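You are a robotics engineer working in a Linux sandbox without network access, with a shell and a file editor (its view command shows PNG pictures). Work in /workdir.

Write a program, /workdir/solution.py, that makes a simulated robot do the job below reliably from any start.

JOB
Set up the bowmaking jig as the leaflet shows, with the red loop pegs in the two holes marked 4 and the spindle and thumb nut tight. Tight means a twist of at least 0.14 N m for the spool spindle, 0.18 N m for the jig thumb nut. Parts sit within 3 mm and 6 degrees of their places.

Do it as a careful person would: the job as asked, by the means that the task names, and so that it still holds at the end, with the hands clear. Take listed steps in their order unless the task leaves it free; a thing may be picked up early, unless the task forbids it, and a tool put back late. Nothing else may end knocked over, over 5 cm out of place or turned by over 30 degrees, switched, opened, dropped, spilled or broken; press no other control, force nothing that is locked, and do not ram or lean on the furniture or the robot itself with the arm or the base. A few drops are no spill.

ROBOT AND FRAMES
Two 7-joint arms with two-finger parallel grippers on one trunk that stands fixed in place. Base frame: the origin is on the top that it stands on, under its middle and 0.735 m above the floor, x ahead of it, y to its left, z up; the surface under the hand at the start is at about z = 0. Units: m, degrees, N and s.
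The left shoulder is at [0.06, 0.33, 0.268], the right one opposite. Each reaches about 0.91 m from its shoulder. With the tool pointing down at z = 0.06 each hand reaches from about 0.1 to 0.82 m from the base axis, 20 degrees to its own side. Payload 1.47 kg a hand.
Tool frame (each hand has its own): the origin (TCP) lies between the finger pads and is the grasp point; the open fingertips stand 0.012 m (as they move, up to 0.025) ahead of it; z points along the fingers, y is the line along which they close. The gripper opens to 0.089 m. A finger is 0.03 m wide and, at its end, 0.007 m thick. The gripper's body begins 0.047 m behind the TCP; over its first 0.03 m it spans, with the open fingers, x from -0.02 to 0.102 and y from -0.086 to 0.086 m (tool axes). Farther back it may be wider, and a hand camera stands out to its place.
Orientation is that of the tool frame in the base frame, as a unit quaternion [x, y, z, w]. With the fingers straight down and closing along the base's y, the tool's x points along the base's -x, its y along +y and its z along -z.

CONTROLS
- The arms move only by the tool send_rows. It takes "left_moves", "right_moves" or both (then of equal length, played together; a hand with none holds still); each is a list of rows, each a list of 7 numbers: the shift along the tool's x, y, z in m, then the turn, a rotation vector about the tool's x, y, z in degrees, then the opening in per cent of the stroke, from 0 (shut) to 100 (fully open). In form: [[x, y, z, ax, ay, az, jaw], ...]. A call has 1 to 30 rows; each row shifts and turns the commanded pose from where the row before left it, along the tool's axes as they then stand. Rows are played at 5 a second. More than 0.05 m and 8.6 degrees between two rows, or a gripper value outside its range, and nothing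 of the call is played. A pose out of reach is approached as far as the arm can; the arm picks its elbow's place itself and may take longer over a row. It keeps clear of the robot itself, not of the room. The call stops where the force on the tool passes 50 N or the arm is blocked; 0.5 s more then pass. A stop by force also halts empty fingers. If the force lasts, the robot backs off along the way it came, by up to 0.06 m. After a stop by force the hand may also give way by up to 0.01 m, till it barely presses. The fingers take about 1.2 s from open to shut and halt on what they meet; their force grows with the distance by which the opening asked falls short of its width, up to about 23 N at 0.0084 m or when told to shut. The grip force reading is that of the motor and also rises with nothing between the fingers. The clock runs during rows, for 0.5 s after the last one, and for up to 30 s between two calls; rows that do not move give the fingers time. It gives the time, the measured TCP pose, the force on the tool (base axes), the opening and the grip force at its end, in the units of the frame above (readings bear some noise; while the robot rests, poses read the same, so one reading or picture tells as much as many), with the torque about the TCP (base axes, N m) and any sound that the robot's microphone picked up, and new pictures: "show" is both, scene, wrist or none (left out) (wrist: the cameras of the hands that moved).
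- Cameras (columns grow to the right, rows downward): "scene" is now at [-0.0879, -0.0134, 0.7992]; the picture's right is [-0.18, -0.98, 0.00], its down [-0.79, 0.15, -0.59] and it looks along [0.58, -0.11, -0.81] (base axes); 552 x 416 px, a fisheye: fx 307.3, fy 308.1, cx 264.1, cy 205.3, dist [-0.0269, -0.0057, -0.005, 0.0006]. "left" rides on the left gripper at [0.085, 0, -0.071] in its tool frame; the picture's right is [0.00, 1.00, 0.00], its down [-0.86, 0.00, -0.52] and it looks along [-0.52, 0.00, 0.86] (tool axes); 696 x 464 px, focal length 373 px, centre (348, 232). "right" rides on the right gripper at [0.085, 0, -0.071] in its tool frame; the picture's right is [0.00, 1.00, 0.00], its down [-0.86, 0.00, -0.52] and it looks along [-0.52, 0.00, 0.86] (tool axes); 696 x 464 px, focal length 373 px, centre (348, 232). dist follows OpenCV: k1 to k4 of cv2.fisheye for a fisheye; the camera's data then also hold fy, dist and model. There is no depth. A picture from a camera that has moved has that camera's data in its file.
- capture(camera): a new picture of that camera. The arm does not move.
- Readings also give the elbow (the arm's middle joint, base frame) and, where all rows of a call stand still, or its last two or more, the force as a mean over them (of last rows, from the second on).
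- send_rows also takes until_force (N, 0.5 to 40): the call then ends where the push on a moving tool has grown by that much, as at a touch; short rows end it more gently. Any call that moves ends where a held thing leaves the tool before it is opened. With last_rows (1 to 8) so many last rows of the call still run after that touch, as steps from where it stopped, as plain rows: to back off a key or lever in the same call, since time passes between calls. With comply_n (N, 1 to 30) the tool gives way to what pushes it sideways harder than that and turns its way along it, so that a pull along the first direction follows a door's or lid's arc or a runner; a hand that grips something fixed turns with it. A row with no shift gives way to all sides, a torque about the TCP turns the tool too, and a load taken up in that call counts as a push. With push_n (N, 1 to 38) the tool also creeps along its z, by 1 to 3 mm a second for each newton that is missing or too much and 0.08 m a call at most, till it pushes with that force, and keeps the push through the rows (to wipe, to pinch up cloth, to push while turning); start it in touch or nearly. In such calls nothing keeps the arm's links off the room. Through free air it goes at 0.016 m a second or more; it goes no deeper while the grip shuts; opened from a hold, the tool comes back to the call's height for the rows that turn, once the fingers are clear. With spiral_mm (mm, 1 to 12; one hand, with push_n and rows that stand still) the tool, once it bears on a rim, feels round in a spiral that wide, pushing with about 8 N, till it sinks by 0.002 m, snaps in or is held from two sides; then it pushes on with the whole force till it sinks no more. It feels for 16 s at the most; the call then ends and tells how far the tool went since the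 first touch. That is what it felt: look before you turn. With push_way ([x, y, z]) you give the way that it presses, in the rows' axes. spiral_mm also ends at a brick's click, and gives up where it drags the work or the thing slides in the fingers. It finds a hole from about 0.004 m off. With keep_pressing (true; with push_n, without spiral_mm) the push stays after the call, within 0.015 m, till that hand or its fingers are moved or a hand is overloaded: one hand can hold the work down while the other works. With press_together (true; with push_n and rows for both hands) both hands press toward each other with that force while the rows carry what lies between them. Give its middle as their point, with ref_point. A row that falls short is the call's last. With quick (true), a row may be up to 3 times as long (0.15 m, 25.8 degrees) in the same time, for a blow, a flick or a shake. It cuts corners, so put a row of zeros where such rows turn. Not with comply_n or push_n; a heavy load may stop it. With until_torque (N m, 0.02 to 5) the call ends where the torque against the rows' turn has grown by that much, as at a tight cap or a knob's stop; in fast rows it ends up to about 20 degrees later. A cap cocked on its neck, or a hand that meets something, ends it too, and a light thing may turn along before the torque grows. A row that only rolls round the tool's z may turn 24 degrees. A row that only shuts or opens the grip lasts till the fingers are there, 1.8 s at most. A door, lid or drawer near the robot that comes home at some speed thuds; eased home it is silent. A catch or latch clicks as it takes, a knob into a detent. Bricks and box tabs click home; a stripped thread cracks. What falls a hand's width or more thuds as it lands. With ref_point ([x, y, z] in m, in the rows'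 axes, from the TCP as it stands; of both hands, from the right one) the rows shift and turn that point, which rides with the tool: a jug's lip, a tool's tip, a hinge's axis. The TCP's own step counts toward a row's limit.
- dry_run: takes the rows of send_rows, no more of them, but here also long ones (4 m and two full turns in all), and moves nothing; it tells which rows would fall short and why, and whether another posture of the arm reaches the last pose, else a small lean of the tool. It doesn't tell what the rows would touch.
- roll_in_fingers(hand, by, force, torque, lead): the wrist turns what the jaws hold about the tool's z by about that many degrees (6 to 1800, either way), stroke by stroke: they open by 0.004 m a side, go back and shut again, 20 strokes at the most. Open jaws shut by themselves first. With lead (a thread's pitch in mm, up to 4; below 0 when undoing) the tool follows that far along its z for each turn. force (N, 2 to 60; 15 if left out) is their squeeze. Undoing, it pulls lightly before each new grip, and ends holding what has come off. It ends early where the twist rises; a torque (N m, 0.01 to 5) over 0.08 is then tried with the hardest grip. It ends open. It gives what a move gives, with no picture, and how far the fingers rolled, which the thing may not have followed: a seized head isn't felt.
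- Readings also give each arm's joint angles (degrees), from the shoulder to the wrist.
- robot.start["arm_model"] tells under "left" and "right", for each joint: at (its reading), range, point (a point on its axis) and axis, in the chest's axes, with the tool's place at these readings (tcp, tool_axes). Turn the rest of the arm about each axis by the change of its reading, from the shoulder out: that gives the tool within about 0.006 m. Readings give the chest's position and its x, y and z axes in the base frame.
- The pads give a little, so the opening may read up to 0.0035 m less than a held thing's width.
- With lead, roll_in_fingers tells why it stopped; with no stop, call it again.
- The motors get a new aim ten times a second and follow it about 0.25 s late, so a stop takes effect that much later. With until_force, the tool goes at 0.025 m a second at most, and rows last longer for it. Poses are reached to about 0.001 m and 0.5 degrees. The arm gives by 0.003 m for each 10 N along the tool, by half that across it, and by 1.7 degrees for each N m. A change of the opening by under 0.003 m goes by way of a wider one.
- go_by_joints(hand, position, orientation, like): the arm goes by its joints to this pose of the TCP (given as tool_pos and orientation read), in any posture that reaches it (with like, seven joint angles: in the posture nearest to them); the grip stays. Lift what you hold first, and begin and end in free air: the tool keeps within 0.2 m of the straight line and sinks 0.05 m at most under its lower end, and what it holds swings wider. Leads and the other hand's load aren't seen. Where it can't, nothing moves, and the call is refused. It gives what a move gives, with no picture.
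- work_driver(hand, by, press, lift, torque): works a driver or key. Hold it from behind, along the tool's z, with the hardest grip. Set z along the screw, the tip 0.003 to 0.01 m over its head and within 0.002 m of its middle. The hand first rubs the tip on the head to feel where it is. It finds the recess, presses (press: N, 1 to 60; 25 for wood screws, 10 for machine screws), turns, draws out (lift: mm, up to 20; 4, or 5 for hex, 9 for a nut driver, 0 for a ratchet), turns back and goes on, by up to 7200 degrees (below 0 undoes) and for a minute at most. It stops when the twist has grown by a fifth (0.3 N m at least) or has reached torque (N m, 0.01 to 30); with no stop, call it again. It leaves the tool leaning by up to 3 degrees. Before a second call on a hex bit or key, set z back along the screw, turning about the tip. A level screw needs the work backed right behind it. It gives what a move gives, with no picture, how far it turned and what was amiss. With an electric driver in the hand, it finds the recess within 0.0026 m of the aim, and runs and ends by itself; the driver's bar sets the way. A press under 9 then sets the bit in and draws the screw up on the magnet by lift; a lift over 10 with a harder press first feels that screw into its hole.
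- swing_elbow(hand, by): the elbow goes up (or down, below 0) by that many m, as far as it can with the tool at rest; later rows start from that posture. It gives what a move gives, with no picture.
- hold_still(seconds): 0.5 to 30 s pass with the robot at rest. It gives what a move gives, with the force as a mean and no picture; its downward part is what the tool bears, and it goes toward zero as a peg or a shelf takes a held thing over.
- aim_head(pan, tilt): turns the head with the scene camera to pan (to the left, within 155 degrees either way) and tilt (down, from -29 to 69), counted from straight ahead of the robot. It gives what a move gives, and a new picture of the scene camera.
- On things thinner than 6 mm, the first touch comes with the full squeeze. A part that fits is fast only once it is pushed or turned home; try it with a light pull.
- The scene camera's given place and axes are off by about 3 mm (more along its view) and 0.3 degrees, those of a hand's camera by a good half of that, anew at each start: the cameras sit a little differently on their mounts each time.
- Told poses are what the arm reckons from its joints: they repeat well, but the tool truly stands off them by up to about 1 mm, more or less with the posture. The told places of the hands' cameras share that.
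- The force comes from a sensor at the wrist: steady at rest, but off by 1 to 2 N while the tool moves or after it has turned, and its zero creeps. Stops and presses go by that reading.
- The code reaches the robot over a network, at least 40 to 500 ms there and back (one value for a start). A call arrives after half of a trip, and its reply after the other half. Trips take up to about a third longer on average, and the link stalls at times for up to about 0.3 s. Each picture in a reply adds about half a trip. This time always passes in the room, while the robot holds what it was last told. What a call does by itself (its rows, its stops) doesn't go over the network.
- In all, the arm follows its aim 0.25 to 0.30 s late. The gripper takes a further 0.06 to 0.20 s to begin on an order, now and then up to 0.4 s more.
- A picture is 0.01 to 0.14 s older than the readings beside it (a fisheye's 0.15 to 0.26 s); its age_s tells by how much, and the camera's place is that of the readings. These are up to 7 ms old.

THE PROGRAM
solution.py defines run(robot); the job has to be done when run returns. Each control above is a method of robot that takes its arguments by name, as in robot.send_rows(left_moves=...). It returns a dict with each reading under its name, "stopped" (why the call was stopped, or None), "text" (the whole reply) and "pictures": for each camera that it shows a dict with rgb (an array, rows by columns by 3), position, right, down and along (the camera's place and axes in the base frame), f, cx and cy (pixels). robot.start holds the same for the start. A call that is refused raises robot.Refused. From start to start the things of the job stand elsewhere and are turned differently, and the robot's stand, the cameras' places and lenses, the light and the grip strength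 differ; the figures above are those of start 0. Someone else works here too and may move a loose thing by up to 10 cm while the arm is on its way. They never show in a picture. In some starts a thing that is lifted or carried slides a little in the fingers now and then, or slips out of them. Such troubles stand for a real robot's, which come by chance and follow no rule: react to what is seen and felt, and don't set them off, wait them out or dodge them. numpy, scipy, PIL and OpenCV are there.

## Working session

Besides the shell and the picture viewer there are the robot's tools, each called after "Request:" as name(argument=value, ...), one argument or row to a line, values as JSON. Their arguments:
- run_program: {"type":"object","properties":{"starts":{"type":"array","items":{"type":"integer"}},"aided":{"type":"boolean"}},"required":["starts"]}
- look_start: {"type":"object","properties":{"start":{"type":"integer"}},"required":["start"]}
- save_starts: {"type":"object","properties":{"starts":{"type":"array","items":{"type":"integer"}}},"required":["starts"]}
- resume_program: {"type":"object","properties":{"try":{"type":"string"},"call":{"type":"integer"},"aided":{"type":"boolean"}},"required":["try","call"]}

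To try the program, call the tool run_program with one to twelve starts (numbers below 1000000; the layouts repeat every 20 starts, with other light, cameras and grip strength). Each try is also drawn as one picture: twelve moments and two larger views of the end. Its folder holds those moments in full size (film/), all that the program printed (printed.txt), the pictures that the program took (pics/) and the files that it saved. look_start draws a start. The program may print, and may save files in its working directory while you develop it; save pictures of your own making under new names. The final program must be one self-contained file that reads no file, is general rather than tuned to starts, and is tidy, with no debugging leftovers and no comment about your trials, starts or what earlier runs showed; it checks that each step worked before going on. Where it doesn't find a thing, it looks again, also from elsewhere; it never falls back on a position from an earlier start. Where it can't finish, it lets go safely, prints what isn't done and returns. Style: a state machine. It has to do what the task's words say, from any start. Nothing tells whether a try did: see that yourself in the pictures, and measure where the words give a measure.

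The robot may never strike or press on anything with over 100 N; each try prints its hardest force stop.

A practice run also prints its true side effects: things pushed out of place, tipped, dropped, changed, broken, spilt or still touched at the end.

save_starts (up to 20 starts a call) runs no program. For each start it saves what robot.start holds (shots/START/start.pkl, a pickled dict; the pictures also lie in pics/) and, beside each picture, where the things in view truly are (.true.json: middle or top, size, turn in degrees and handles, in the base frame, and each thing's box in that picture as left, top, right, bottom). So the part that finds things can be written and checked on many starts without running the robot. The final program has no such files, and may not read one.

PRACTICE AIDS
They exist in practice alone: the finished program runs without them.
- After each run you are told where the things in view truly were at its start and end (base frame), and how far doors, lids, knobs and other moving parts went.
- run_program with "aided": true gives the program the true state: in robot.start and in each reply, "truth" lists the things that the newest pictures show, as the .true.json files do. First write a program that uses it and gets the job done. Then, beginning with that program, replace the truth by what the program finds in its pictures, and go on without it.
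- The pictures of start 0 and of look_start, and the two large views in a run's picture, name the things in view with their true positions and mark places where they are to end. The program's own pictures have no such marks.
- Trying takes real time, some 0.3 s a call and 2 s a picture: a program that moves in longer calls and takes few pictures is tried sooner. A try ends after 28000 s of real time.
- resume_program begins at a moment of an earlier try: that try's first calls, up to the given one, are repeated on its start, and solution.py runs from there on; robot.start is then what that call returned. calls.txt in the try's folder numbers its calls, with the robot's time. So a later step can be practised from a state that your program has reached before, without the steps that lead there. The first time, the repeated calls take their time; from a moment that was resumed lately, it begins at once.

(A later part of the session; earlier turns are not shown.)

```bash
cd /workdir/dev; cat s3_vision.py
```

```text
# ---------------------------------------------------------------- pictures

TONES = np.array([[0.59, 0.31, -0.79], [0.83, -1.38, 0.55], [0.33, 0.34, 0.33]])  # from log RGB
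TONE_SOFTNESS = np.float32([0.1, 0.05, 0.4])
WOOD_RGB = (155.0, 130.0, 98.0)


def sample(image, pixels):
    rows = np.clip(pixels, -9, 9999).astype(np.float32).reshape(-1, pixels.shape[-2] if pixels.ndim > 2 else 1, 2)
    return cv2.remap(image, rows, None, cv2.INTER_LINEAR).reshape(pixels.shape[:-1] + image.shape[2:])


def crop(image, corner, shape):
    shift = np.float32([[1, 0, -corner[0]], [0, 1, -corner[1]]])
    return cv2.warpAffine(image, shift, tuple(map(int, shape[::-1])), flags=cv2.INTER_NEAREST)


class Picture:
    """One view of a hand's camera. `mount` corrects the camera's told place."""

    def __init__(self, data, mount, opening):
        self.rgb = cv2.GaussianBlur(data["rgb"].astype(np.float32), (0, 0), 0.7)
        self.told = frame(data["position"], np.column_stack([data["right"], data["down"], data["along"]]))
        self.mount = mount
        self.focal, self.centre = data["f"], np.array([data["cx"], data["cy"]]) - 0.5
        self.tones = self.leaflet = None
        self.likenesses = {}
        clear = np.ones(self.rgb.shape[:2], np.float32)
        for block in finger_blocks(opening):
            corners = to_outer(self.told @ np.linalg.inv(CAMERA), np.array(list(product(*block))))
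            cv2.fillConvexPoly(clear, cv2.convexHull(np.int32(self.project(corners))), 0)
        self.clear = cv2.erode(clear, np.ones((7, 7), np.uint8))

    @property
    def camera(self):
        return self.told @ self.mount

    @property
    def eye(self):
        return self.camera[:3, 3]

    def project(self, points):
        seen = to_inner(self.camera, points)
        return self.centre + self.focal * seen[..., :2] / np.maximum(seen[..., 2:], 1e-3)

    def on_level(self, pixels, z):
        """The points at height z that these pixels show."""
        rays = np.insert((pixels - self.centre) / self.focal, 2, 1.0, axis=-1) @ self.camera[:3, :3].T
        return self.eye + rays * (z - self.eye[2]) / np.minimum(rays[..., 2:], -1e-3)

    def shows(self, points):
        return sample(self.clear, self.project(points)) > 0.99

    def lightness(self, points):
        return np.log(sample(self.rgb[..., 0], self.project(points)) + 12)

    def balance(self, board):
        """Measure the colours against the board's wood, and mask out the leaflet with its drawn parts."""
        tones = np.log(self.rgb + 6) @ TONES.T
        bare = grid(BOARD_AREA, 0.01, BOARD_TOP - JIG_TOP)
        bare = to_outer(board, bare[~within(bare, LEAFLET_AREA, 0.01) & ~within(bare, JIG_AREA, 0.01)])
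        bare = bare[self.shows(bare)]
        wood = np.median(sample(tones, self.project(bare)), axis=0) if len(bare) > 30 else TONES @ np.log(WOOD_RGB)
        self.tones = np.float32(tones - wood)
        pixels = np.dstack(np.meshgrid(*map(np.arange, self.clear.shape[::-1])))
        eye, ground = to_inner(board, self.eye), to_inner(board, self.on_level(pixels, BOARD_TOP))
        eye_gap, ground_gap = (p[..., 2] + JIG_TOP - leaflet_height(p) for p in (eye, ground))
        share = eye_gap / np.maximum(eye_gap - ground_gap, 1e-6)
        self.leaflet = (share < 1) & within(eye + share[..., None] * (ground - eye), LEAFLET_AREA)

    def likeness(self, part):
        """For each pixel, how well it has the part's colour, from 0 to 1."""
        if part not in self.likenesses:
            low, high = np.float32(part.colour).T
            margins = np.minimum(self.tones - low, high - self.tones) / TONE_SOFTNESS
            self.likenesses[part] = np.clip(0.5 + margins, 0, 1).prod(2) * self.clear * ~self.leaflet
        return self.likenesses[part]


def leaflet_height(points):
    return BOARD_TOP + LEAFLET_SLOPE * (points[..., 0] - LEAFLET_AREA[0])


# ---------------------------------------------------------------- fitting outlines to edges


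def nearest_edges(picture, points, tangents, reach):
    """For outline points: how many pixels off an edge lies, how clear it is (NaN if hidden), and pixels per m."""
    pixels = picture.project(points)
    along = unit(picture.project(points + 1e-4 * tangents) - pixels)
    normals = np.column_stack([along[:, 1], -along[:, 0]])
    offsets = np.arange(-int(4 * reach) - 2, int(4 * reach) + 3) / 2
    lines = pixels[:, None] + normals[:, None] * offsets[:, None]
    colours = sample(picture.rgb, lines) + 12
    change = np.gradient(colours, 0.5, axis=1)
    shading = (change * unit(colours)).sum(2, keepdims=True) * unit(colours)
    strength = np.linalg.norm(shading + 3 * (change - shading), axis=2)
    level = ndimage.uniform_filter1d(colours.mean(2), 9, axis=1)
    peaks = (strength >= np.roll(strength, 1, 1)) & (strength > np.roll(strength, -1, 1))
    peaks[:, [0, -1]] = False
    merit = peaks * strength / (strength + 0.15 * level) * np.exp(-0.5 * (offsets / reach) ** 2)
    best, row = np.clip(merit.argmax(1), 1, len(offsets) - 2), np.arange(len(points))
    before, here, after = (strength[row, best + k] for k in (-1, 0, 1))
    misses = offsets[best] + 0.25 * np.clip((after - before) / np.maximum(2 * here - before - after, 1e-6), -1, 1)
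    clarity = np.where(sample(picture.clear, lines).min(1) > 0.99, merit[row, best], np.nan)
    seen = to_inner(picture.camera, points)
    slopes = np.column_stack([normals, -(normals * seen[:, :2]).sum(1) / seen[:, 2]]) * picture.focal / seen[:, 2:]
    return misses, clarity, slopes @ picture.camera[:3, :3].T


def fit_outline(pictures, pose, outline, spread, reach, mount_spread=np.zeros(6)):
    """Move `pose` till its outline lies on the pictures' edges; returns it and how well it does, from 0 to 1.

    `spread` is how far it may be off along and about its own axes, `reach` how many pixels to search.
    With `mount_spread`, the pictures' common camera mount is corrected as well.
    """
    spreads = np.concatenate([spread, mount_spread])
    state, start, mount = np.zeros(12), pose, pictures[0].mount
    for width in [*np.geomspace(reach, 1.0, 10), 1.0, 1.0, 1.0]:
        measured = []
        for picture in pictures:
            points, tangents = outline(pose, picture.eye)
            misses, clarity, slopes = nearest_edges(picture, points, tangents, width)
            of_pose = np.array([slopes, np.radians(np.cross(points - pose[:3, 3], slopes))]) @ start[:3, :3]
            of_mount = np.array([slopes, np.radians(np.cross(points - picture.eye, slopes))]) @ picture.camera[:3, :3]
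            measured.append((misses, clarity, np.hstack([*of_pose, *-of_mount]) * spreads))
        misses, clarity, slopes = map(np.concatenate, zip(*measured))
        if np.isfinite(clarity).sum() < 12:
            return start, 0.0
        step = np.zeros(12)
        for _ in range(4):
            weights = np.nan_to_num(clarity) / (width * (1 + (2 * (misses - slopes @ step) / width) ** 2)) ** 2
            step = np.linalg.solve(slopes.T * weights @ slopes + np.eye(12), slopes.T * weights @ misses - state)
        state += step
        pose = start @ from_step((state * spreads)[:6])
        if mount_spread.any():
            for picture in pictures:
                picture.mount = mount @ from_step((state * spreads)[6:])
    return pose, float(np.nanmean(clarity))


# ---------------------------------------------------------------- seeing the jig


def dark_spots(picture):
    """Places at the height of the jig's top that look like its holes."""
    points = picture.on_level(picture.centre, JIG_TOP) + grid((-0.36, 0.36, -0.36, 0.36), 0.0015)
    light = picture.lightness(points)
    ring = cv2.circle(np.zeros((13, 13), np.uint8), (6, 6), 5, 1)
    depth = ndimage.percentile_filter(light, 25, footprint=ring) - cv2.GaussianBlur(light, (0, 0), 1.3)
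    depth = cv2.GaussianBlur(depth * picture.shows(points), (0, 0), 0.8)
    return points[(depth > 0.3) & (depth == ndimage.maximum_filter(depth, 7))]


def holes_matched(jig, spots, tolerance):
    """How many of the jig's holes fall on these spots."""
    gaps = np.linalg.norm(to_outer(jig, JIG_HOLES * [1, 1, 0])[:, None] - spots, axis=2).min(1)
    return np.sum(np.maximum(0, 1 - (gaps / tolerance) ** 2))


def find_jig(pictures):
    """The jig's frame from its pattern of holes and the side on which its numerals stand, or None."""
    def matches(picture):
        spots = dark_spots(picture)
        for (a, b), apart in product(combinations(spots, 2), (4 * INCH, 6 * INCH)):
            if abs(np.linalg.norm(b - a) - apart) < 0.004:
                jig = frame((a + b) / 2, turn(UP * (heading(b - a) - 90)))
                yield holes_matched(jig, spots, 0.005), picture, jig

    def lettering(pose):
        points = to_outer(pose, grid(NUMERALS_AREA, 0.001))
        light = view.lightness(points)
        steps = np.abs(light[:, 2:] - light[:, :-2])[view.shows(points)[:, 1:-1]]
        return np.minimum(steps, 0.3).mean() if steps.size else 0.0

    count, view, found = max((m for p in pictures for m in matches(p)), key=lambda m: m[0], default=(0, None, None))
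    return max((found, found @ from_step([0, 0, 0, 0, 0, 180])), key=lettering) if count > 4.7 else None


def fit_jig(pictures, jig, covered, spread, reach, mount_spread=np.zeros(6)):
    """Fit the rims of the jig's holes, but for those at the spots `covered`."""
    rims = [circle([x, y, 0.0], radius) for x, y, radius in JIG_HOLES if (x, y) not in covered]
    points, tangents = map(np.vstack, zip(*rims))
    return fit_outline(pictures, jig, lambda pose, eye: (to_outer(pose, points), tangents @ pose[:3, :3].T),
                       spread, reach, mount_spread)


def jig_offset(picture, jig):
    """How far beside its expected place the picture shows the jig's holes."""
    spots, shifts = dark_spots(picture), grid((-0.012, 0.0121, -0.012, 0.0121), 0.001).reshape(-1, 3)
    return max(shifts, key=lambda shift: holes_matched(shifted(jig, shift), spots, 0.004)) if len(spots) else 0 * UP


def fit_jig_and_mount(pictures, jig, covered):
    """Fit the jig to views from all round, and correct their camera's mount; the worst view gives the clarity."""
    offsets = np.array([jig_offset(picture, jig) for picture in pictures])
    error = np.mean([(offsets.mean(0) - offset) @ p.camera[:3, :3] for offset, p in zip(offsets, pictures)], axis=0)
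    for picture in pictures:
        picture.mount = picture.mount @ frame(error)
    jig, _ = fit_jig(pictures, shifted(jig, offsets.mean(0)), covered, [0.003, 0.003, 0.0005, 0.1, 0.1, 1.5], 5,
                     np.array([0.002, 0.002, 0.003, 0.2, 0.2, 0.2]))
    return jig, min(fit_jig([picture], jig, covered, np.zeros(6), 1.0)[1] for picture in pictures)


# ---------------------------------------------------------------- seeing parts

FREE_SPREAD = (0.004, 0.004, 0.004, 10, 10, 0)


def buried(part, pose):
    """How much of the foot end of an upright dowel or peg is hidden in a hole."""
    hidden = part.sunk + 0.002
    return hidden if part.sunk and tilt(pose) < 15 and pose[2, 3] < HOLDER_TOP - 0.002 else 0.0


def pierced(part, points, rays):
    """Whether lines through these points, in the part's frame, pass through the part."""
    hit = np.zeros(len(points), bool)
    closest = -(points[:, :2] * rays[:, :2]).sum(1) / ((rays[:, :2] ** 2).sum(1) + 1e-12)
    for low, high, radius in part.barrels:
        ends = (np.array([[low], [high]]) - points[:, 2]) / (rays[:, 2] + 1e-12)
        way = np.clip(closest, ends.min(0), ends.max(0))
        hit |= np.linalg.norm(points[:, :2] + way[:, None] * rays[:, :2], axis=1) < radius
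    return hit


def part_outline(part, pose, eye, hidden):
    """Points and tangents of the part's silhouette and, for a ring, of the face that it shows."""
    eye, pieces = to_inner(pose, eye), []
    for low, high, radius in part.barrels:
        aside = np.degrees(np.arccos(min(1.0, radius / (np.hypot(*eye[:2]) + 1e-9))))
        heights = np.arange(low + 0.001, high, 0.002)[:, None] * UP
        pieces += [(heights + radius * direction(heading(eye) + side * aside), 0 * heights + UP) for side in (1, -1)]
        pieces += [circle(UP * z, radius) for z in (low, high)]
    points, tangents = map(np.vstack, zip(*pieces))
    rays = unit(points - eye)
    across = 0.00015 * unit(np.cross(tangents, rays))
    shown = (pierced(part, points + across, rays) != pierced(part, points - across, rays)) & (points[:, 2] >= hidden)
    face = []
    if part.bore and not 0 < eye[2] < part.length:
        z = part.length * (eye[2] > 0)
        face = [circle(UP * z, part.radius), circle(UP * z, part.bore, 0.001)]
        shown &= points[:, 2] != z
    points, tangents = map(np.vstack, zip((points[shown], tangents[shown]), *face))
    return to_outer(pose, points), tangents @ pose[:3, :3].T


def silhouette(part, pose, picture):
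    """The top left pixel of a window round the part, and in it masks of its colour and of its surroundings."""
    rims = [np.clip(picture.project(rim), -300, 1000) for rim in part.rims(pose, buried(part, pose))[:part.coloured]]
    corner = np.int32(np.vstack(rims).min(0)) - 8
    mask = np.zeros(np.int32(np.vstack(rims).max(0) - corner + 9)[::-1], np.uint8)
    for rim in rims:
        cv2.fillConvexPoly(mask, cv2.convexHull(np.int32((rim - corner) * 16)), 1, shift=4)
    away = cv2.distanceTransform(1 - mask, cv2.DIST_L2, 3)
    return corner, np.float32(cv2.erode(mask, np.ones((3, 3)))), np.float32((away > 1.5) & (away < 7))


def colour_match(part, pose, pictures):
    """How much more the part's colour shows inside its silhouette than round it, in the pictures that show it."""
    scores = []
    for picture in pictures:
        corner, inside, around = silhouette(part, pose, picture)
        clear, like = (crop(image, corner, inside.shape) for image in (picture.clear, picture.likeness(part)))
        if (inside * clear).sum() > 0.6 * inside.sum() + 5:
            scores.append(np.average(like, weights=inside * clear) - np.average(like, weights=around * clear + 1e-9))
    return max(0.0, np.mean(scores)) if scores else 0.0


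def fit_part(part, pose, pictures, spread, reach=0.003):
    """Fit the part's outline, turning it about its middle; returns its pose and how clear its edges are."""
    to_foot, hidden = frame(-UP * part.length / 2), buried(part, pose)
    scale = max(picture.focal / np.linalg.norm(picture.eye - part.middle(pose)) for picture in pictures)
    middle, clarity = fit_outline(pictures, frame(part.middle(pose), pose[:3, :3]),
                                  lambda at, eye: part_outline(part, at @ to_foot, eye, hidden),
                                  spread, np.clip(reach * scale, 3, 12))
    return middle @ to_foot, clarity


def best_fit(part, poses, pictures, spread, reach=0.003):
    """Fit the part from each of these poses; returns the result that edges and colour bear out best."""
    fits = [fit_part(part, pose, pictures, spread, reach) for pose in poses]
    return max(((pose, clarity * colour_match(part, pose, pictures) ** 0.5) for pose, clarity in fits),
               key=lambda fit: fit[1])


def resting_attitudes(part):
    """Rotations in which the part may rest, upright first, each with the height of its middle."""
    yield np.eye(3), (HOLDER_TOP - part.sunk if part.sunk else BOARD_TOP) + part.length / 2
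    for yaw in range(0, 180 if part.reversible else 360, 30 if part.bore else 10):
        rotation = turn(UP * yaw) @ turn([0, part.lying, 0])
        yield rotation, BOARD_TOP - part.lowest(part.placed(np.zeros(3), rotation))


def best_shift(part, pose, picture, reach):
    """Slide the part at its height to where its silhouette best covers its colour; returns the score and the pose."""
    corner, inside, around = silhouette(part, pose, picture)
    scene = crop(picture.likeness(part), corner - reach, np.add(inside.shape, 2 * reach))
    scores = cv2.matchTemplate(scene, inside / (inside.sum() + 1) - around / (around.sum() + 1), cv2.TM_CCORR)
    _, score, _, shift = cv2.minMaxLoc(scores)
    middle = part.middle(pose)
    return score, part.placed(picture.on_level(picture.project(middle) + shift - reach, middle[2]), pose[:3, :3])


def guesses(part, picture, region):
    """Rough poses of the part at the patches of its colour in one picture."""
    scale = picture.focal / np.linalg.norm(picture.on_level(picture.centre, BOARD_TOP) - picture.eye)
    like, size = picture.likeness(part), max(2.0, part.radius * scale)
    patches = cv2.GaussianBlur(like, (0, 0), size / 2) - 0.8 * cv2.blur(like, (int(6 * size),) * 2)
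    reach = int(max(size, part.length * scale / 2))
    peaks = np.argwhere((patches > 0.12) & (patches == ndimage.maximum_filter(patches, reach)))
    pixels = [peak[::-1] for peak in sorted(peaks, key=lambda peak: -patches[tuple(peak)])]
    for pixel in [pixel for pixel in pixels if region(picture.on_level(pixel, HOLDER_TOP + part.length / 3))
                  or region(picture.on_level(pixel, BOARD_TOP))][:10]:
        poses = [part.placed(picture.on_level(pixel, z), rotation) for rotation, z in resting_attitudes(part)]
        upright, *lying = [best_shift(part, pose, picture, reach) for pose in poses]
        for _, pose in (upright, max(lying, key=lambda shift: shift[0])):
            score, pose = best_shift(part, pose, picture, 10)
            if score > 0.2:
                yield pose


def agree_on_height(part, pose, picture, pictures):
    """Move a guess along its line of sight to where the other pictures show the part too."""
    middle = part.middle(pose)
    lifts = np.arange(-0.012, 0.036, 0.003) if sum(p.shows(middle) for p in pictures) > 1 else [0.0]
    poses = [part.placed(picture.on_level(picture.project(middle), middle[2] + z), pose[:3, :3]) for z in lifts]
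    scores = [colour_match(part, pose, pictures) - 2 * abs(z) for pose, z in zip(poses, lifts)]
    return max(scores), poses[np.argmax(scores)]


def refine(part, pose, pictures):
    """Settle a guess: try it tilted or slid along its axis too, and level it if it nearly stands or lies flat."""
    if part.bore:
        starts = [part.placed(part.middle(pose), turn(35 * direction(yaw))) for yaw in range(0, 360, 60)]
    else:
        pose, _ = fit_part(part, pose, pictures, FREE_SPREAD)
        starts = [pose @ frame(UP * slide) for slide in (-0.018, -0.009, 0.009, 0.018) if not buried(part, pose)]
    pose, quality = best_fit(part, [pose, *starts], pictures, FREE_SPREAD)
    if part.reversible and tilt(pose) > 90:
        pose = part.reversed(pose)
    for rest in (0.0, part.lying):
        if abs(tilt(pose) - rest) < 7:
            level = part.placed(part.middle(pose), turn(UP * heading(pose[:3, 2])) @ turn([0, rest, 0]))
            level, fit = best_fit(part, [level], pictures, [0.002, 0.002, 0.002, 2 if rest else 0, 0, 0])
            if fit > 0.85 * quality:
                return level, fit
    return pose, quality


def explained(part, pose, others, pictures):
    """Whether all that the pictures show at this pose is already accounted for by the other poses."""
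    for picture in pictures:
        corner, inside, _ = silhouette(part, pose, picture)
        rest = seen = inside * crop(picture.likeness(part), corner, inside.shape)
        for other in others:
            start, covered, _ = silhouette(part, other, picture)
            rest = rest * (1 - crop(cv2.dilate(covered, np.ones((5, 5))), corner - start, inside.shape))
        if rest.sum() > 0.5 * max(seen.sum(), 0.5 * inside.sum()):
            return False
    return bool(others)


def find_parts(part, pictures, region, possible, count, hints):
    """Up to `count` possible poses in which the pictures show such a part, as (pose, quality), the best first."""
    rough = [agree_on_height(part, pose, picture, pictures)
             for picture in pictures for pose in guesses(part, picture, region)]
    rough += [(colour_match(part, pose, pictures), pose) for pose in hints]
    rough = [pose for score, pose in sorted(rough, key=lambda r: -r[0]) if score > 0.15 and possible(pose)]
    fits = [best_fit(part, [pose], pictures, FREE_SPREAD) for pose in rough[:4 + 4 * count]]
    found = []
    for pose, _ in sorted(fits, key=lambda fit: -fit[1]):
        others = [other for other, _ in found]
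        if len(found) < count and not explained(part, pose, others, pictures):
            pose, quality = refine(part, pose, pictures)
            if possible(pose) and not explained(part, pose, others, pictures):
                found.append((pose, quality))
    return sorted(found, key=lambda fit: -fit[1])
```

```bash
cd /workdir/dev; cat s4_arm.py
```

```text
# ---------------------------------------------------------------- free space

TABLE_AREA = (-0.3, 0.9, -0.95, 0.8)
CELL = 0.001
WALL_HEIGHT = 0.6
BODY_HEIGHT = 0.2  # above this, the robot is left to keep clear of itself
ARM_BASES = np.array([[0.06, 0.33, BODY_HEIGHT], [0.06, -0.33, BODY_HEIGHT]])
ARM_BASE_RADIUS = 0.066
TRUNK_AREA = (-0.3, 0.06, -0.04, 0.04)
CLAMP_AREA = (0.0, 0.1, -0.03, 0.03)  # at the trunk's foot


def cells(points):
    return np.int32((points[..., :2] - [TABLE_AREA[0], TABLE_AREA[2]]) / CELL + 0.5)


def slab(pose, area, top):
    """The corners of an area of a frame, at a height in the base frame."""
    return to_outer(pose, np.array(list(product(area[:2], area[2:], [top - pose[2, 3]]))))


class Relief:
    """The height of whatever stands at each spot of the table."""

    def __init__(self, blocks, margin, floor=0.0):
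        heights = np.zeros(cells(np.array(TABLE_AREA[1::2])), np.float32)
        for block in sorted(blocks, key=lambda block: block[:, 2].max()):
            cv2.fillConvexPoly(heights, cv2.convexHull(cells(block)[:, ::-1].copy()), float(block[:, 2].max()))
        self.heights = np.maximum(floor, cv2.dilate(heights, np.ones((2 * round(margin / CELL) + 1,) * 2, np.uint8)))

    def at(self, points):
        index = np.clip(cells(points), 0, np.array(self.heights.shape) - 1)
        return self.heights[index[..., 0], index[..., 1]]

    def gap(self, pose, points):
        """How far these points of a frame stay above everything."""
        points = to_outer(pose, points)
        return (points[:, 2] - self.at(points)).min()


class Bench:
    """What is known of the table: the board, the jig, the holders and the parts."""

    def __init__(self, jig):
        self.board = self.jig = jig
        self.loose = {step.part: [] for step in STEPS}
        self.done = []
        _, back, right, left = BOARD_AREA
        self.body = [slab(np.eye(4), TRUNK_AREA, BODY_HEIGHT), *(circle(at, ARM_BASE_RADIUS)[0] for at in ARM_BASES)]
        self.room = [slab(jig, BOARD_AREA, BOARD_TOP), slab(jig, PIN_AREA, PIN_TOP), slab(np.eye(4), CLAMP_AREA, 0.03),
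                     slab(jig, (-1, 1, -1, right - 0.07), 0.08), slab(jig, (-1, 1, left + 0.07, 1), 0.08),  # stock
                     slab(jig, (back, 1, -1, 1), WALL_HEIGHT), slab(jig, (-1, 1, left + 0.22, 1), WALL_HEIGHT)]
        for x, y in chain(*HOLDER_HOLES.values()):
            self.room.append(slab(jig, np.add(HOLDER_AREA, (x, x, y, y)), HOLDER_TOP))
        for x in np.arange(*LEAFLET_AREA[:2], 0.005):
            self.room.append(slab(jig, (x - 0.005, *LEAFLET_AREA[1:]), leaflet_height(np.array([x])) + 0.015))

    def relief(self, margin, parts=True, without=None):
        """The heights of all things. Of the part at the pose `without`, only what juts out past its grip counts."""
        blocks = [*self.room, slab(self.jig, JIG_AREA, JIG_TOP)]
        things = [(step.part, step.pose(self.jig)) for step in self.done]
        things += [(part, pose) for part, poses in self.loose.items() for pose in poses]
        for part, pose in things if parts else ():
            blocks += [rim for rim, (_, _, radius) in zip(part.rims(pose), part.barrels)
                       if pose is not without or radius > part.width]
        return Relief(blocks, margin, Relief(self.body, 0.0).heights)

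    def pending(self, part):
        return [step for step in STEPS if step.part is part and step not in self.done]

    def search(self, part, pictures, expected=None):
        """Note and return where the pictures show parts of this kind that are not yet done with.

        With `expected`, only the surroundings of that pose are searched, and what is seen takes its place.
        """
        fixed, pending = self.relief(0.0, parts=False), self.pending(part)
        seats = [part.middle(step.pose(self.jig)) for step in self.done if step.part is part]

        def region(point):
            return (fixed.at(point) < min(JIG_TOP + 0.001, point[2] + 0.002) and point[0] > 0
                    and all(np.linalg.norm(point - seat) > 0.011 for seat in seats)
                    and (expected is None or np.linalg.norm((point - expected[:3, 3])[:2]) < 0.18))

        def possible(pose):
            depth = -fixed.gap(pose, np.linspace(0, part.length, 13)[:, None] * UP)
            return region(part.middle(pose)) and depth < 0.008 + part.sunk * (tilt(pose) < 15)

        self.forget(part, expected)
        hints = self.loose[part] + [step.pose(self.jig, step.seat + step.thread / 2) for step in pending]
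        hints += [frame(to_outer(self.board, np.array([x, y, HOLDER_TOP - JIG_TOP - part.sunk])))
                  for x, y in HOLDER_HOLES.get(part, ())]
        hints += [] if expected is None else [expected]
        found = find_parts(part, pictures, region, possible, len(pending) + 1, hints)
        sure, seen = ([pose for pose, quality in found if quality > least][:len(pending)] for least in (0.4, 0.25))
        self.note(part, sure + self.loose[part] + seen)
        return seen

    def note(self, part, poses):
        """Take these as the places of such parts, the likeliest first."""
        self.loose[part] = [pose for index, pose in enumerate(poses)
                            if all(np.linalg.norm(part.middle(pose) - part.middle(other)) > 0.014
                                   for other in poses[:index])][:len(self.pending(part))]

    def forget(self, part, pose):
        self.loose[part] = [other for other in self.loose[part] if other is not pose]

    def free_spots(self):
        """Places on the board with room all round."""
        spots = grid(BOARD_AREA, 0.02, BOARD_TOP - JIG_TOP)
        spots = to_outer(self.board, spots[within(spots, BOARD_AREA, -0.055) & ~within(spots, PIN_AREA, 0.045)])
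        return spots[self.relief(0.06).at(spots) < PIN_TOP + 0.001]


# ---------------------------------------------------------------- the arms

FLIGHT_HEIGHT = 0.22  # clears the dowels even where a move by joints sags
LEFT_ELBOW_LIMIT = 0.44  # keeps the left arm off the wall beside the table
JOINT_MARGINS = np.array([15, 25, 0, 2, 30, 10, 20])


class Trouble(Exception):
    """Something did not go as planned."""


class NoWay(Trouble):
    """The arm cannot get to where it should go."""


class Arm:
    """One arm with its gripper and camera."""

    def __init__(self, robot, side):
        self.robot, self.side, self.sign = robot, side, 1 if side == "left" else -1
        self.reply = robot.start
        model = robot.start["arm_model"][side]
        self.pivots = np.array(model["point"]) + robot.start["chest position"]
        self.axes = unit(np.array(model["axis"]))
        self.model_angles, self.model_pose = np.array(model["at"]), self.pose
        self.limits = np.array(model["range"]).T + [JOINT_MARGINS, -JOINT_MARGINS]
        self.opening = STROKE  # as last ordered
        self.mount = np.eye(4)  # the correction of the camera's told place
        self.jig = None  # the jig's frame by this arm's own reckoning
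        self.load = self.held = None  # the part in the fingers and its pose in the tool frame

    def read(self, name):
        return np.array(self.reply[f"{self.side}_{name}"], float)

    @property
    def pose(self):
        return frame(self.read("tool_pos"), Rotation.from_quat(self.read("orientation")).as_matrix())

    @property
    def width(self):
        return float(self.read("gripper_width"))

    def polar(self, pose):
        """A tool pose as bearing and distance from the shoulder, height, and twist against the bearing."""
        away = pose[:3, 3] - self.pivots[0]
        return np.array([heading(away), np.hypot(*away[:2]), pose[2, 3], wrap(tool_yaw(pose) - heading(away))])

    def effort(self, pose):
        """How awkward a tool pose is for this arm: far out, close in, twisted or crowded by the robot itself."""
        _, reach, _, twist = self.polar(pose)
        bulges = to_outer(pose, np.array([CAMERA[:3, 3], WRIST]))
        room = np.linalg.norm(bulges[:, None, :2] - [*ARM_BASES[:, :2], (0.0, 0.0)], axis=2)
        return 40 * abs(reach - 0.4) + (twist / 70) ** 2 + 120 * np.maximum(0, 0.22 - room).sum()

    def posture(self, goal):
        """Joint angles that reach the goal with the elbow up, clear of the wall and the trunk, or None."""
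        def motions(free):
            turns = turn(self.axes * (np.insert(free, 2, 0.0) - self.model_angles)[:, None])
            chain = [np.eye(4)]
            for pivot, rotation in zip(self.pivots, turns):
                chain.append(chain[-1] @ frame(pivot - rotation @ pivot, rotation))
            return chain

        def miss(free):
            return step_between(goal, motions(free)[-1] @ self.model_pose) * [300, 300, 300, 1, 1, 1]

        wrist = to_outer(goal, WRIST)
        if wrist[0] < TRUNK_AREA[1] + 0.02 and self.sign * wrist[1] < 0:
            return None
        bearing, _, _, twist = self.polar(goal)
        limits = np.delete(self.limits, 2, axis=1)
        guess = np.clip([-self.sign * bearing, -10, 130, 0, 65, self.sign * twist], *limits)
        solved = optimize.least_squares(miss, guess, bounds=limits, x_scale=30, max_nfev=25, gtol=1e-3)
        elbow = to_outer(motions(solved.x)[3], self.pivots[3])
        return np.insert(solved.x, 2, 0.0) if solved.cost < 0.02 and elbow[1] < LEFT_ELBOW_LIMIT else None

    def can_reach(self, *poses):
        return all(self.posture(pose) is not None for pose in poses)

    def rows(self, path, stride, degrees=8.0):
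        rows, last = [], self.pose
        for goal in path:
            step = step_between(last, goal)
            count = int(max(np.linalg.norm(step[:3]) / stride, np.linalg.norm(step[3:]) / degrees)) + 1
            poses = [last @ from_step(step * i / count) for i in range(count + 1)]
            rows += [step_between(a, b).tolist() for a, b in zip(poses, poses[1:])]
            last = goal
        return [[*row, 100 * self.opening / STROKE] for row in rows]

    def send(self, rows, **options):
        """Play rows; tells whether they ended at a touch that was asked for."""
        for first in range(0, len(rows), 30):
            self.reply = self.robot.send_rows(**{f"{self.side}_moves": rows[first:first + 30]}, **options)
            stopped = self.reply["stopped"]
            if self.load and (self.width < self.load.width - 0.005 or "left the tool" in (stopped or "")):
                self.load = self.held = None
                raise Trouble("the part slipped out of the fingers")
            if stopped and "as was asked" not in stopped:
                raise Trouble(stopped)
            if stopped:
                return True
        return False

    def move(self, *path, stride=0.04, **options):
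        touched = self.send(self.rows([*path, path[-1]], stride), **options)
        if not touched and distance(self.pose, path[-1]) > 0.005:
            raise Trouble(f"the {self.side} arm fell short")
        return touched

    def rise(self, z=FLIGHT_HEIGHT, stride=0.04):
        """Go straight up to this height, or as far as the arm can."""
        if self.pose[2, 3] < z - 0.005:
            self.send(self.rows([at_least(self.pose, z)], stride))

    def feel_to(self, goal, stride=0.004, force=4.0):
        """Go straight and slowly; tells whether something was touched on the way."""
        return self.move(goal, stride=stride, until_force=force)

    def ease_down(self, depth, stride):
        """Go down by this much, or till something bears the load, and give way to what guides it sideways."""
        self.send(self.rows([shifted(self.pose, -UP * depth)], stride), until_force=5, comply_n=1)

    def settle(self, goal):
        """Work off the small error with which a move ends."""
        for _ in range(4):
            error = step_between(self.pose, goal)
            if np.linalg.norm(error[:3]) < 0.0003:
                return
            self.move(self.pose @ from_step(0.6 * error))

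    def set_opening(self, opening):
        opening = float(np.clip(opening, 0.0, STROKE))
        if opening != self.opening:
            self.opening = opening
            self.send(self.rows([self.pose], 1.0))

    def let_go(self):
        self.load = self.held = None
        self.set_opening(self.width + 0.012)

    def release(self):
        """Lower what is held till it rests, let go and draw the hand up."""
        if self.load:
            self.feel_to(shifted(self.pose, -UP * self.pose[2, 3]), stride=0.003)
        self.let_go()
        self.rise(stride=0.02)

    def roll(self, degrees, torque):
        """Screw on what is between the fingers; returns how far they rolled and why they stopped, if they did."""
        self.reply = self.robot.roll_in_fingers(hand=self.side, by=degrees, lead=THREAD_PITCH_MM, torque=torque)
        self.opening = self.width
        reason = self.reply["text"].partition("stopped:")[2].partition("\n")[0]
        return float(self.reply.get("fingers rolled", 0.0)), reason

    def objection(self, *path):
        """Why the robot would not get along this path, or None."""
        text = self.robot.dry_run(**{f"{self.side}_moves": self.rows(path, 2.0, 170.0)})["text"]
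        return text if "fall short" in text else None

    def route(self, goal, height, turning=(0.0, 1.0)):
        """Poses from above here to above the goal, curving round the shoulder without winding up the wrist.

        The tool turns between the two shares of the way that `turning` gives.
        """
        start, goal = at_least(self.pose, height), at_least(goal, height)
        a, b = self.polar(start), self.polar(goal)
        wrist = self.sign * self.read("joint angles")[6]
        a[3] = wrist + wrap(a[3] - wrist)
        degrees = max(abs(b[3] - a[3] + b[0] - a[0]), angle_between(start[:3, 2], goal[:3, 2]))
        path = []
        for share in np.linspace(0, 1, int(max(distance(start, goal) / 0.022, degrees / 7 / np.ptp(turning))) + 2):
            turned = np.interp(share, turning, (0, 1))
            bearing, reach, z, twist = a + (b - a) * [share, share, share, turned]
            fingers = start[:3, 2] + turned * (goal[:3, 2] - start[:3, 2])
            position = self.pivots[0] * [1, 1, 0] + reach * direction(bearing) + z * UP
            path.append(frame(position, swing(-UP, fingers) @ tool_rotation(bearing + twist)))
        return path

    def way(self, goal, relief, onward):
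        """A route to the goal, as low as clears everything, that the arm can follow there and on to `onward`."""
        points, reason = hand_points(round(self.width, 3)), "no way across is clear"
        if self.load:
            points = np.vstack([points, *self.load.rims(self.held)])
        for turning in ((0.0, 1.0), (0.5, 1.0), (0.0, 0.5)):
            paths = (self.route(goal, height, turning) for height in np.arange(0.05, 0.35, 0.01))
            if path := next((p for p in paths if all(relief.gap(pose, points) > 0.012 for pose in p)), None):
                if not (reason := self.objection(*path[:-1:len(path) // 12 + 1], path[-1], goal, *onward)):
                    return path
        raise NoWay(reason)

    def travel(self, goal, relief, *onward):
        """Go up, across and down to the goal, and back off from anything that is touched on the way."""
        path = self.way(goal, relief, onward)
        if distance(self.pose, path[0]) > 0.001:
            self.move(path[0])
        if self.move(*path[1:], until_force=6):
            reached = np.argmin([distance(self.pose, pose) for pose in path])
            self.move(path[max(0, reached - 1)])
            self.rise()
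            raise Trouble("something is in the way across")
        if distance(path[-1], goal) > 0.001 and self.feel_to(goal, stride=0.01):
            raise Trouble("something is in the way down")

    def carry(self, goal, relief, *onward):
        """Travel with the load. It stays low, so as not to fall far, unless the robot itself bars all low ways."""
        try:
            self.travel(goal, relief, *onward)
        except NoWay:
            with suppress(NoWay):
                self.fly(goal, FLIGHT_HEIGHT + self.load.grip)
            self.travel(goal, relief, *onward)

    def fly(self, goal, height=FLIGHT_HEIGHT):
        """Go to above the goal by the joints, at this height at least; this also brings the elbow back up."""
        self.rise(height)
        path = self.route(goal, height)
        halfway = path[len(path) // 2]
        far = abs(self.polar(goal)[0] - self.polar(self.pose)[0]) > 70 and self.can_reach(halfway)
        for pose in (halfway, path[-1]) if far else path[-1:]:
            angles = self.posture(pose)
            if angles is None:
                raise NoWay(f"the {self.side} arm has no posture for this pose")
            try:
                self.reply = self.robot.go_by_joints(hand=self.side, position=pose[:3, 3].tolist(),
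                                                     orientation=Rotation.from_matrix(pose[:3, :3]).as_quat().tolist(),
                                                     like=angles.tolist())
            except self.robot.Refused as refusal:
                raise NoWay(refusal) from None
            if self.reply["stopped"]:
                raise Trouble(self.reply["stopped"])

    def park(self):
        goal = frame([0.42, 0.37, 0.32], tool_rotation(0)) if self.side == "left" else \
            frame([0.2, -0.68, 0.32], tool_rotation(-70))
        if distance(self.pose, goal) > 0.01:
            self.fly(goal)

    def look(self, board=None):
        """A picture taken at rest; with the board's frame, its colours are measured too."""
        self.reply = self.robot.hold_still(seconds=0.5)
        picture = Picture(self.robot.capture(camera=self.side)["pictures"][self.side], self.mount, self.width)
        if board is not None:
            picture.balance(board)
        return picture
```

```bash
cd /workdir/dev; sed -n 1,300p s5_task.py
```

```text
# ---------------------------------------------------------------- planning

FINGER_ROOM = 0.014  # how much wider than a part the fingers open round it
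OVERHANGS = (0.013, 0.01, 0.007, 0.004, 0.0025, 0.001)  # how far the fingertips may reach past a part's grip point
STEEPEST_LEAN = 65  # of the tool against a part that it holds upright


@dataclass
class Plan:
    """How a part is to be moved: to its seat, or first to a place from which it can be gripped better."""

    arm: Arm
    pose: np.ndarray  # of the part, where it is
    grasp: np.ndarray  # of the tool
    target: np.ndarray  # of the part, where it goes
    rotation: np.ndarray  # of the tool there
    to_seat: bool


def lean_of(held):
    return np.degrees(np.arctan2(held[0, 2], -held[2, 2]))


def tool_for(held, rotation, target):
    """The tool pose, turned about as `rotation`, that gives a held part the foot and the axis of `target`."""
    rotation = swing(rotation @ held[:3, 2], target[:3, 2]) @ rotation
    return frame(target[:3, 3] - rotation @ held[:3, 3], rotation)


def blocked(relief, tool, point):
    """Whether something stands between the camera and the point."""
    way = to_outer(tool, CAMERA[:3, 3]) - point
    return relief.gap(frame(point), np.arange(0.02, np.linalg.norm(way), 0.003)[:, None] * unit(way)) < 0


def viewpoints(arm, bench, point, away, unlike=None):
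    """Tool poses from which the camera sees the point from this far away, the best first.

    Views across the corners of the jig are best: in them, things that stand in a row do not hide each other.
    With `unlike`, the view should be about square to that picture's.
    """
    tight, roomy, views = bench.relief(0.002), bench.relief(0.012), []
    for yaw, (lean, cost) in product(range(0, 360, 15), ((0, 0), (-15, 3), (15, 8))):
        rotation = tool_rotation(heading(bench.jig[:3, 0]) + yaw, lean)
        camera = frame(np.zeros(3), rotation) @ CAMERA
        pose = frame(point - away * camera[:3, 2] - camera[:3, 3], rotation)
        if roomy.gap(pose, hand_points(STROKE)) > 0.02:
            cost += arm.effort(pose) + 10 * abs(direction(2 * yaw)[0]) + 20 * blocked(tight, pose, point)
            if unlike is not None:
                cost += 40 * direction(tool_yaw(pose) - heading(unlike.eye - point))[0] ** 2
            views.append((cost, pose))
    return (pose for _, pose in sorted(views, key=lambda view: view[0])
            if arm.can_reach(pose, at_least(pose, FLIGHT_HEIGHT)))


def grasps(part, pose):
    """Ways to take the part between the pads, as (cost, part pose, tool pose)."""
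    overhangs = [overhang for overhang in OVERHANGS if overhang < part.grip - 0.0019]
    for end in (pose, part.reversed(pose))[:1 + part.reversible]:
        axis, upright = end[:3, 2], tilt(end) < 4
        for yaw, lean in product(range(0, 360, 15), range(-135, 136, 15) if tilt(end) > 60 else range(-45, 46, 15)):
            rotation = swing(UP, axis) @ tool_rotation(yaw + (0 if upright else heading(axis)), lean)
            if tilt(end) > 120 or rotation[2, 2] > -0.5 or abs(rotation[2, 1]) > 0.2:
                continue
            cost = abs(lean) / 3 + 40 * abs(rotation[2, 1]) + angle_between(rotation[:, 2], -UP) / 10
            for aside, overhang in product((0, 0.006, -0.006, 0.011, -0.011), overhangs):
                tcp = to_outer(end, UP * part.grip) - rotation @ [aside, 0, fingertip(part.width) - overhang]
                yield cost + 800 * abs(aside) + 3 * overhangs[0] / overhang, end, frame(tcp, rotation)


class Planner:
    """Chooses the arm, the grasp and the way of placing for one part."""

    def __init__(self, bench, step, pose, shunned):
        self.step, self.part, self.pose, self.shunned = step, step.part, pose, shunned
        self.tight, self.roomy = (bench.relief(margin, without=pose) for margin in (0.002, 0.007))
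        self.points = hand_points(self.part.width, min(STROKE, self.part.width + FINGER_ROOM))
        self.spots = bench.free_spots()

    def usable(self, arm, tool):
        tried = any(arm is other and alike(tool, bad, 0.02, degrees) for other, bad, degrees in self.shunned)
        return not tried and arm.can_reach(tool, shifted(tool, 0.07 * UP))

    def can_stand_up(self, arm, pose):
        """Whether the arm could take a lying rod from its top end, slanted enough to hold it upright afterwards."""
        rotation = tool_rotation(heading(-pose[:3, 2]), self.part.lying - STEEPEST_LEAN + 10)
        tool = frame(to_outer(pose, UP * self.part.grip) - 0.03 * rotation[:, 2], rotation)
        return self.roomy.gap(tool, self.points) > 0 and self.usable(arm, tool)

    def cheapest(self, arm, held, options):
        """Of (cost, target, tool rotation), the cheapest that the arm can manage and go on from, or None."""
        tools = [(cost, target, tool_for(held, rotation, target)) for cost, target, rotation in options]
        tools = [(cost + arm.effort(tool), target, tool) for cost, target, tool in tools]
        for cost, target, tool in sorted(tools, key=lambda option: option[0]):
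            if self.tight.gap(tool, self.points) > 0.0005 and self.usable(arm, tool):
                if self.part.bore or tilt(target) < STEEPEST_LEAN or self.can_stand_up(arm, target):
                    return cost, target, tool[:3, :3]
        return None

    def at_seat(self, arm, held):
        """The camera should look across the jig, so as to see its holes, and past what already stands there."""
        seat, entry, options = self.step.pose(arm.jig), self.step.pose(arm.jig, self.step.entry + 0.002), []
        for yaw in range(-180, 180, 15):
            rotation = tool_rotation(heading(arm.jig[:3, 0]) + yaw, lean_of(held))
            hidden = blocked(self.tight, tool_for(held, rotation, entry), entry[:3, 3])
            options.append((8 * abs(direction(yaw)[1]) + 20 * hidden, seat, rotation))
        return self.cheapest(arm, held, options)

    def on_board(self, arm, held):
        """At a free spot: a ring so that it settles flat, a rod upright if this grip allows, else lying."""
        def remoteness(spot):
            return 10 * np.linalg.norm(spot - self.pose[:3, 3]) + 30 * abs(arm.polar(frame(spot))[1] - 0.42)

        part, lean, options = self.part, lean_of(held), []
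        if part.bore:
            slant = np.clip(lean, -45, 45)
        else:
            slant = np.sign(lean) * part.lying if abs(lean) > STEEPEST_LEAN else 0.0
        for spot, yaw in product(sorted(self.spots, key=remoteness)[:24:4], range(0, 360, 30)):
            rotation = tool_rotation(yaw, lean - slant)
            pose = part.placed(spot, rotation @ held[:3, :3])
            options.append((remoteness(spot), shifted(pose, UP * (BOARD_TOP - part.lowest(pose))), rotation))
        return self.cheapest(arm, held, options)

    def options(self, arms):
        """The grasps that seem clear, as (cost, arm, part pose, tool pose, whether it can go straight to its seat)."""
        for cost, end, tool in grasps(self.part, self.pose):
            if self.tight.gap(tool, self.points[::9]) > 0.001:
                held = np.linalg.inv(tool) @ end
                square = abs(lean_of(held)) < 1 and tilt(end) < 4 and abs(held[0, 3]) < 0.001
                steep = abs(lean_of(held)) > STEEPEST_LEAN
                to_seat = square or (self.part.sunk > 0 and not steep)
                cost += 6 * (self.roomy.gap(tool, self.points[::9]) < 0.001) + 40 * (not to_seat) + 50 * steep
                yield from ((cost + arm.effort(tool), arm, end, tool, to_seat) for arm in arms)

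    def plan(self, arms):
        plans, tried = [], set()
        for cost, arm, end, tool, to_seat in sorted(self.options(arms), key=lambda option: option[0]):
            if len(plans) > 5 or any(cost > total for total, _ in plans):
                break
            held = np.linalg.inv(tool) @ end
            pick, place = (arm, *tool[:3, :3].round(3).flat), (arm, *held[:3, 2:].round(3).flat)
            if pick in tried or place in tried or self.tight.gap(tool, self.points) < 0.001:
                continue
            usable = self.usable(arm, tool)
            tried.add(place if usable else pick)
            if usable and (placing := (self.at_seat if to_seat else self.on_board)(arm, held)):
                plans.append((cost + placing[0], Plan(arm, end, tool, *placing[1:], to_seat)))
        return min(plans, key=lambda plan: plan[0], default=(0, None))[1]


def next_aim(misses, rotation):
    """Where, against its seen place, a hole most likely is after these misses. Sight is least sure along the view."""
    offsets = grid((-0.004, 0.0041, -0.004, 0.0041), 0.0002)
    along = direction(tool_yaw(frame(UP, rotation)))
    odds = (1 + (offsets @ along / 0.0016) ** 2 + (offsets @ np.cross(UP, along) / 0.001) ** 2) ** -2.5
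    for miss in misses:
        odds *= 1 - 0.95 * np.exp(-(np.linalg.norm(offsets - miss, axis=2) / 0.0009) ** 4)
    return offsets.reshape(-1, 3)[ndimage.gaussian_filter(odds, 2).argmax()]


# ---------------------------------------------------------------- the job

SURVEY_SPOTS = ((0.56, 0.27), (0.45, 0.29), (0.28, 0.27), (0.36, 0.08))  # for the left hand; mirrored for the right
PROBE_OFFSET = 0.01  # how far beside its hole a part first touches down
TRIES_PER_MEASUREMENT = 4
MOST_MISSES = 24  # with one grip
MOST_GRASPS = 30  # that are tried for a way there, with one arm
MOST_SETBACKS = 12  # in one step


class State(Enum):
    SURVEY = auto()
    CALIBRATE = auto()
    TAKE_STOCK = auto()
    CHOOSE = auto()
    LOCATE = auto()
    APPROACH = auto()
    PICK = auto()
    SET_DOWN = auto()
    MEASURE = auto()
    INSERT = auto()
    SCREW = auto()
    TIGHTEN = auto()
    CHECK = auto()
    INSPECT = auto()
    RECOVER = auto()
    FINISH = auto()
    END = auto()


class Job:
    """The state machine. Each state has a method of its name, which returns the next state."""

    def __init__(self, robot):
        self.robot = robot
        self.arms = [Arm(robot, "right"), Arm(robot, "left")]
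        self.arm = self.arms[0]  # the one at work; the other is parked
        self.bench = self.plan = None
        self.overview = []  # (arm, picture) of the last survey
        self.rough_jig = None  # the jig as the last survey showed it
        self.sighting, self.close_ups = None, []  # the pose of the part at hand, and the pictures that gave it
        self.misses = []  # where it was tried in vain, against the seen place of its hole
        self.heading_for, self.shunned = None, []  # the tool pose aimed at, and those that gave trouble in this step
        self.setbacks = self.surveys = 0

    @property
    def step(self):
        return next((step for step in STEPS if step not in self.bench.done), None)

    def run(self):
        state = State.SURVEY
        while state is not State.END:
            try:
                state = getattr(self, state.name.lower())()
            except (Trouble, self.robot.Refused) as trouble:
                print(f"{state.name}: {trouble}")
                state = self.setback(State.RECOVER)

    def setback(self, state):
        self.setbacks += 1
        return state if self.setbacks <= MOST_SETBACKS else State.FINISH

    def shun(self, degrees):
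        """For the rest of this step, avoid the pose that the tool was heading for, and those so near to it."""
        if self.heading_for is not None:
            self.shunned.append((self.arm, self.heading_for, degrees))
        self.heading_for = None

    def use(self, arm):
        for other in self.arms:
            if other is not arm:
                other.park()
        self.arm = arm

    # -- looking

    def view(self, point, away, unlike=None):
        """Look at a point with the empty hand; with `unlike`, go round it from where that picture was taken."""
        arm = self.arm
        for pose in viewpoints(arm, self.bench, point, away, unlike):
            with suppress(NoWay):
                if unlike is None:
                    arm.fly(pose)
                arm.travel(pose, self.bench.relief(0.012))
                return arm.look(self.bench.board)
        raise Trouble("there is no place to look from")

    def sight(self, pictures):
        """Update the pose of the part at hand from these pictures; tells whether they show it."""
        bench, part = self.bench, self.step.part
        seen = min(bench.search(part, pictures, self.sighting), default=None,
                   key=lambda pose: np.linalg.norm(part.middle(pose) - part.middle(self.sighting)))
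        if seen is None or colour_match(part, seen, pictures[-1:]) < 0.2:
            return False
        bench.note(part, [seen] + bench.loose[part])
        self.sighting, self.close_ups = seen, pictures
        return True

    def follow_jig(self, picture):
        """Update the jig's place from the holes in a picture taken over it."""
        covered = [step.spot for step in (*self.bench.done, self.step) if step]
        jig, clarity = fit_jig([picture], self.arm.jig, covered, [0.002, 0.002, 0, 0, 0, 0.4], 6)
        if clarity < 0.25:
            raise Trouble("the jig's holes are not where they were")
        self.arm.jig = self.bench.jig = jig

    def watch_load(self, picture):
        """Measure how the part sits in the fingers; the height of its foot is known."""
        arm, spread = self.arm, [0.0015, 0.0008, 0.0002, 0.3, 2, 0]
        slides = np.array([0.0, -0.002, 0.002, -0.004, 0.004])
        poses, clarities = zip(*(fit_part(arm.load, arm.pose @ arm.held @ frame([x, 0, 0]), [picture], spread, 0.002)
                                 for x in slides))
        best = np.argmax(clarities - 45 * np.abs(slides))
        if clarities[best] > 0.35:
            arm.held = np.linalg.inv(arm.pose) @ poses[best]

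    def seated(self, step, pictures):
        """Whether the pictures show the step's part on its seat."""
        seat = step.pose(self.arm.jig)
        starts = [shifted(seat, UP * rise) for rise in (0.0, 0.005, 0.01)]
        pose, quality = best_fit(step.part, starts, pictures, [0.0004, 0.0004, 0.003, 0.5, 0.5, 0], 0.002)
        return quality > 0.2 and distance(pose, seat) < 0.003

    def unseated(self, steps, point, away):
        """Those steps whose parts are off their seats. What one view leaves in doubt, a second one decides."""
        pictures = []
        while steps and len(pictures) < 2:
            pictures.append(self.view(point, away, *pictures))
            self.follow_jig(pictures[-1])
            steps = [step for step in steps if not self.seated(step, pictures)]
        return steps

    # -- states

    def survey(self):
        """Picture the whole table with both hands, each time from other sides, and find the jig."""
        yaw = (0, 60, -60)[self.surveys % 3]
        self.surveys, self.overview = self.surveys + 1, []
        for arm in sorted(self.arms, key=lambda arm: arm is not self.arm):
```

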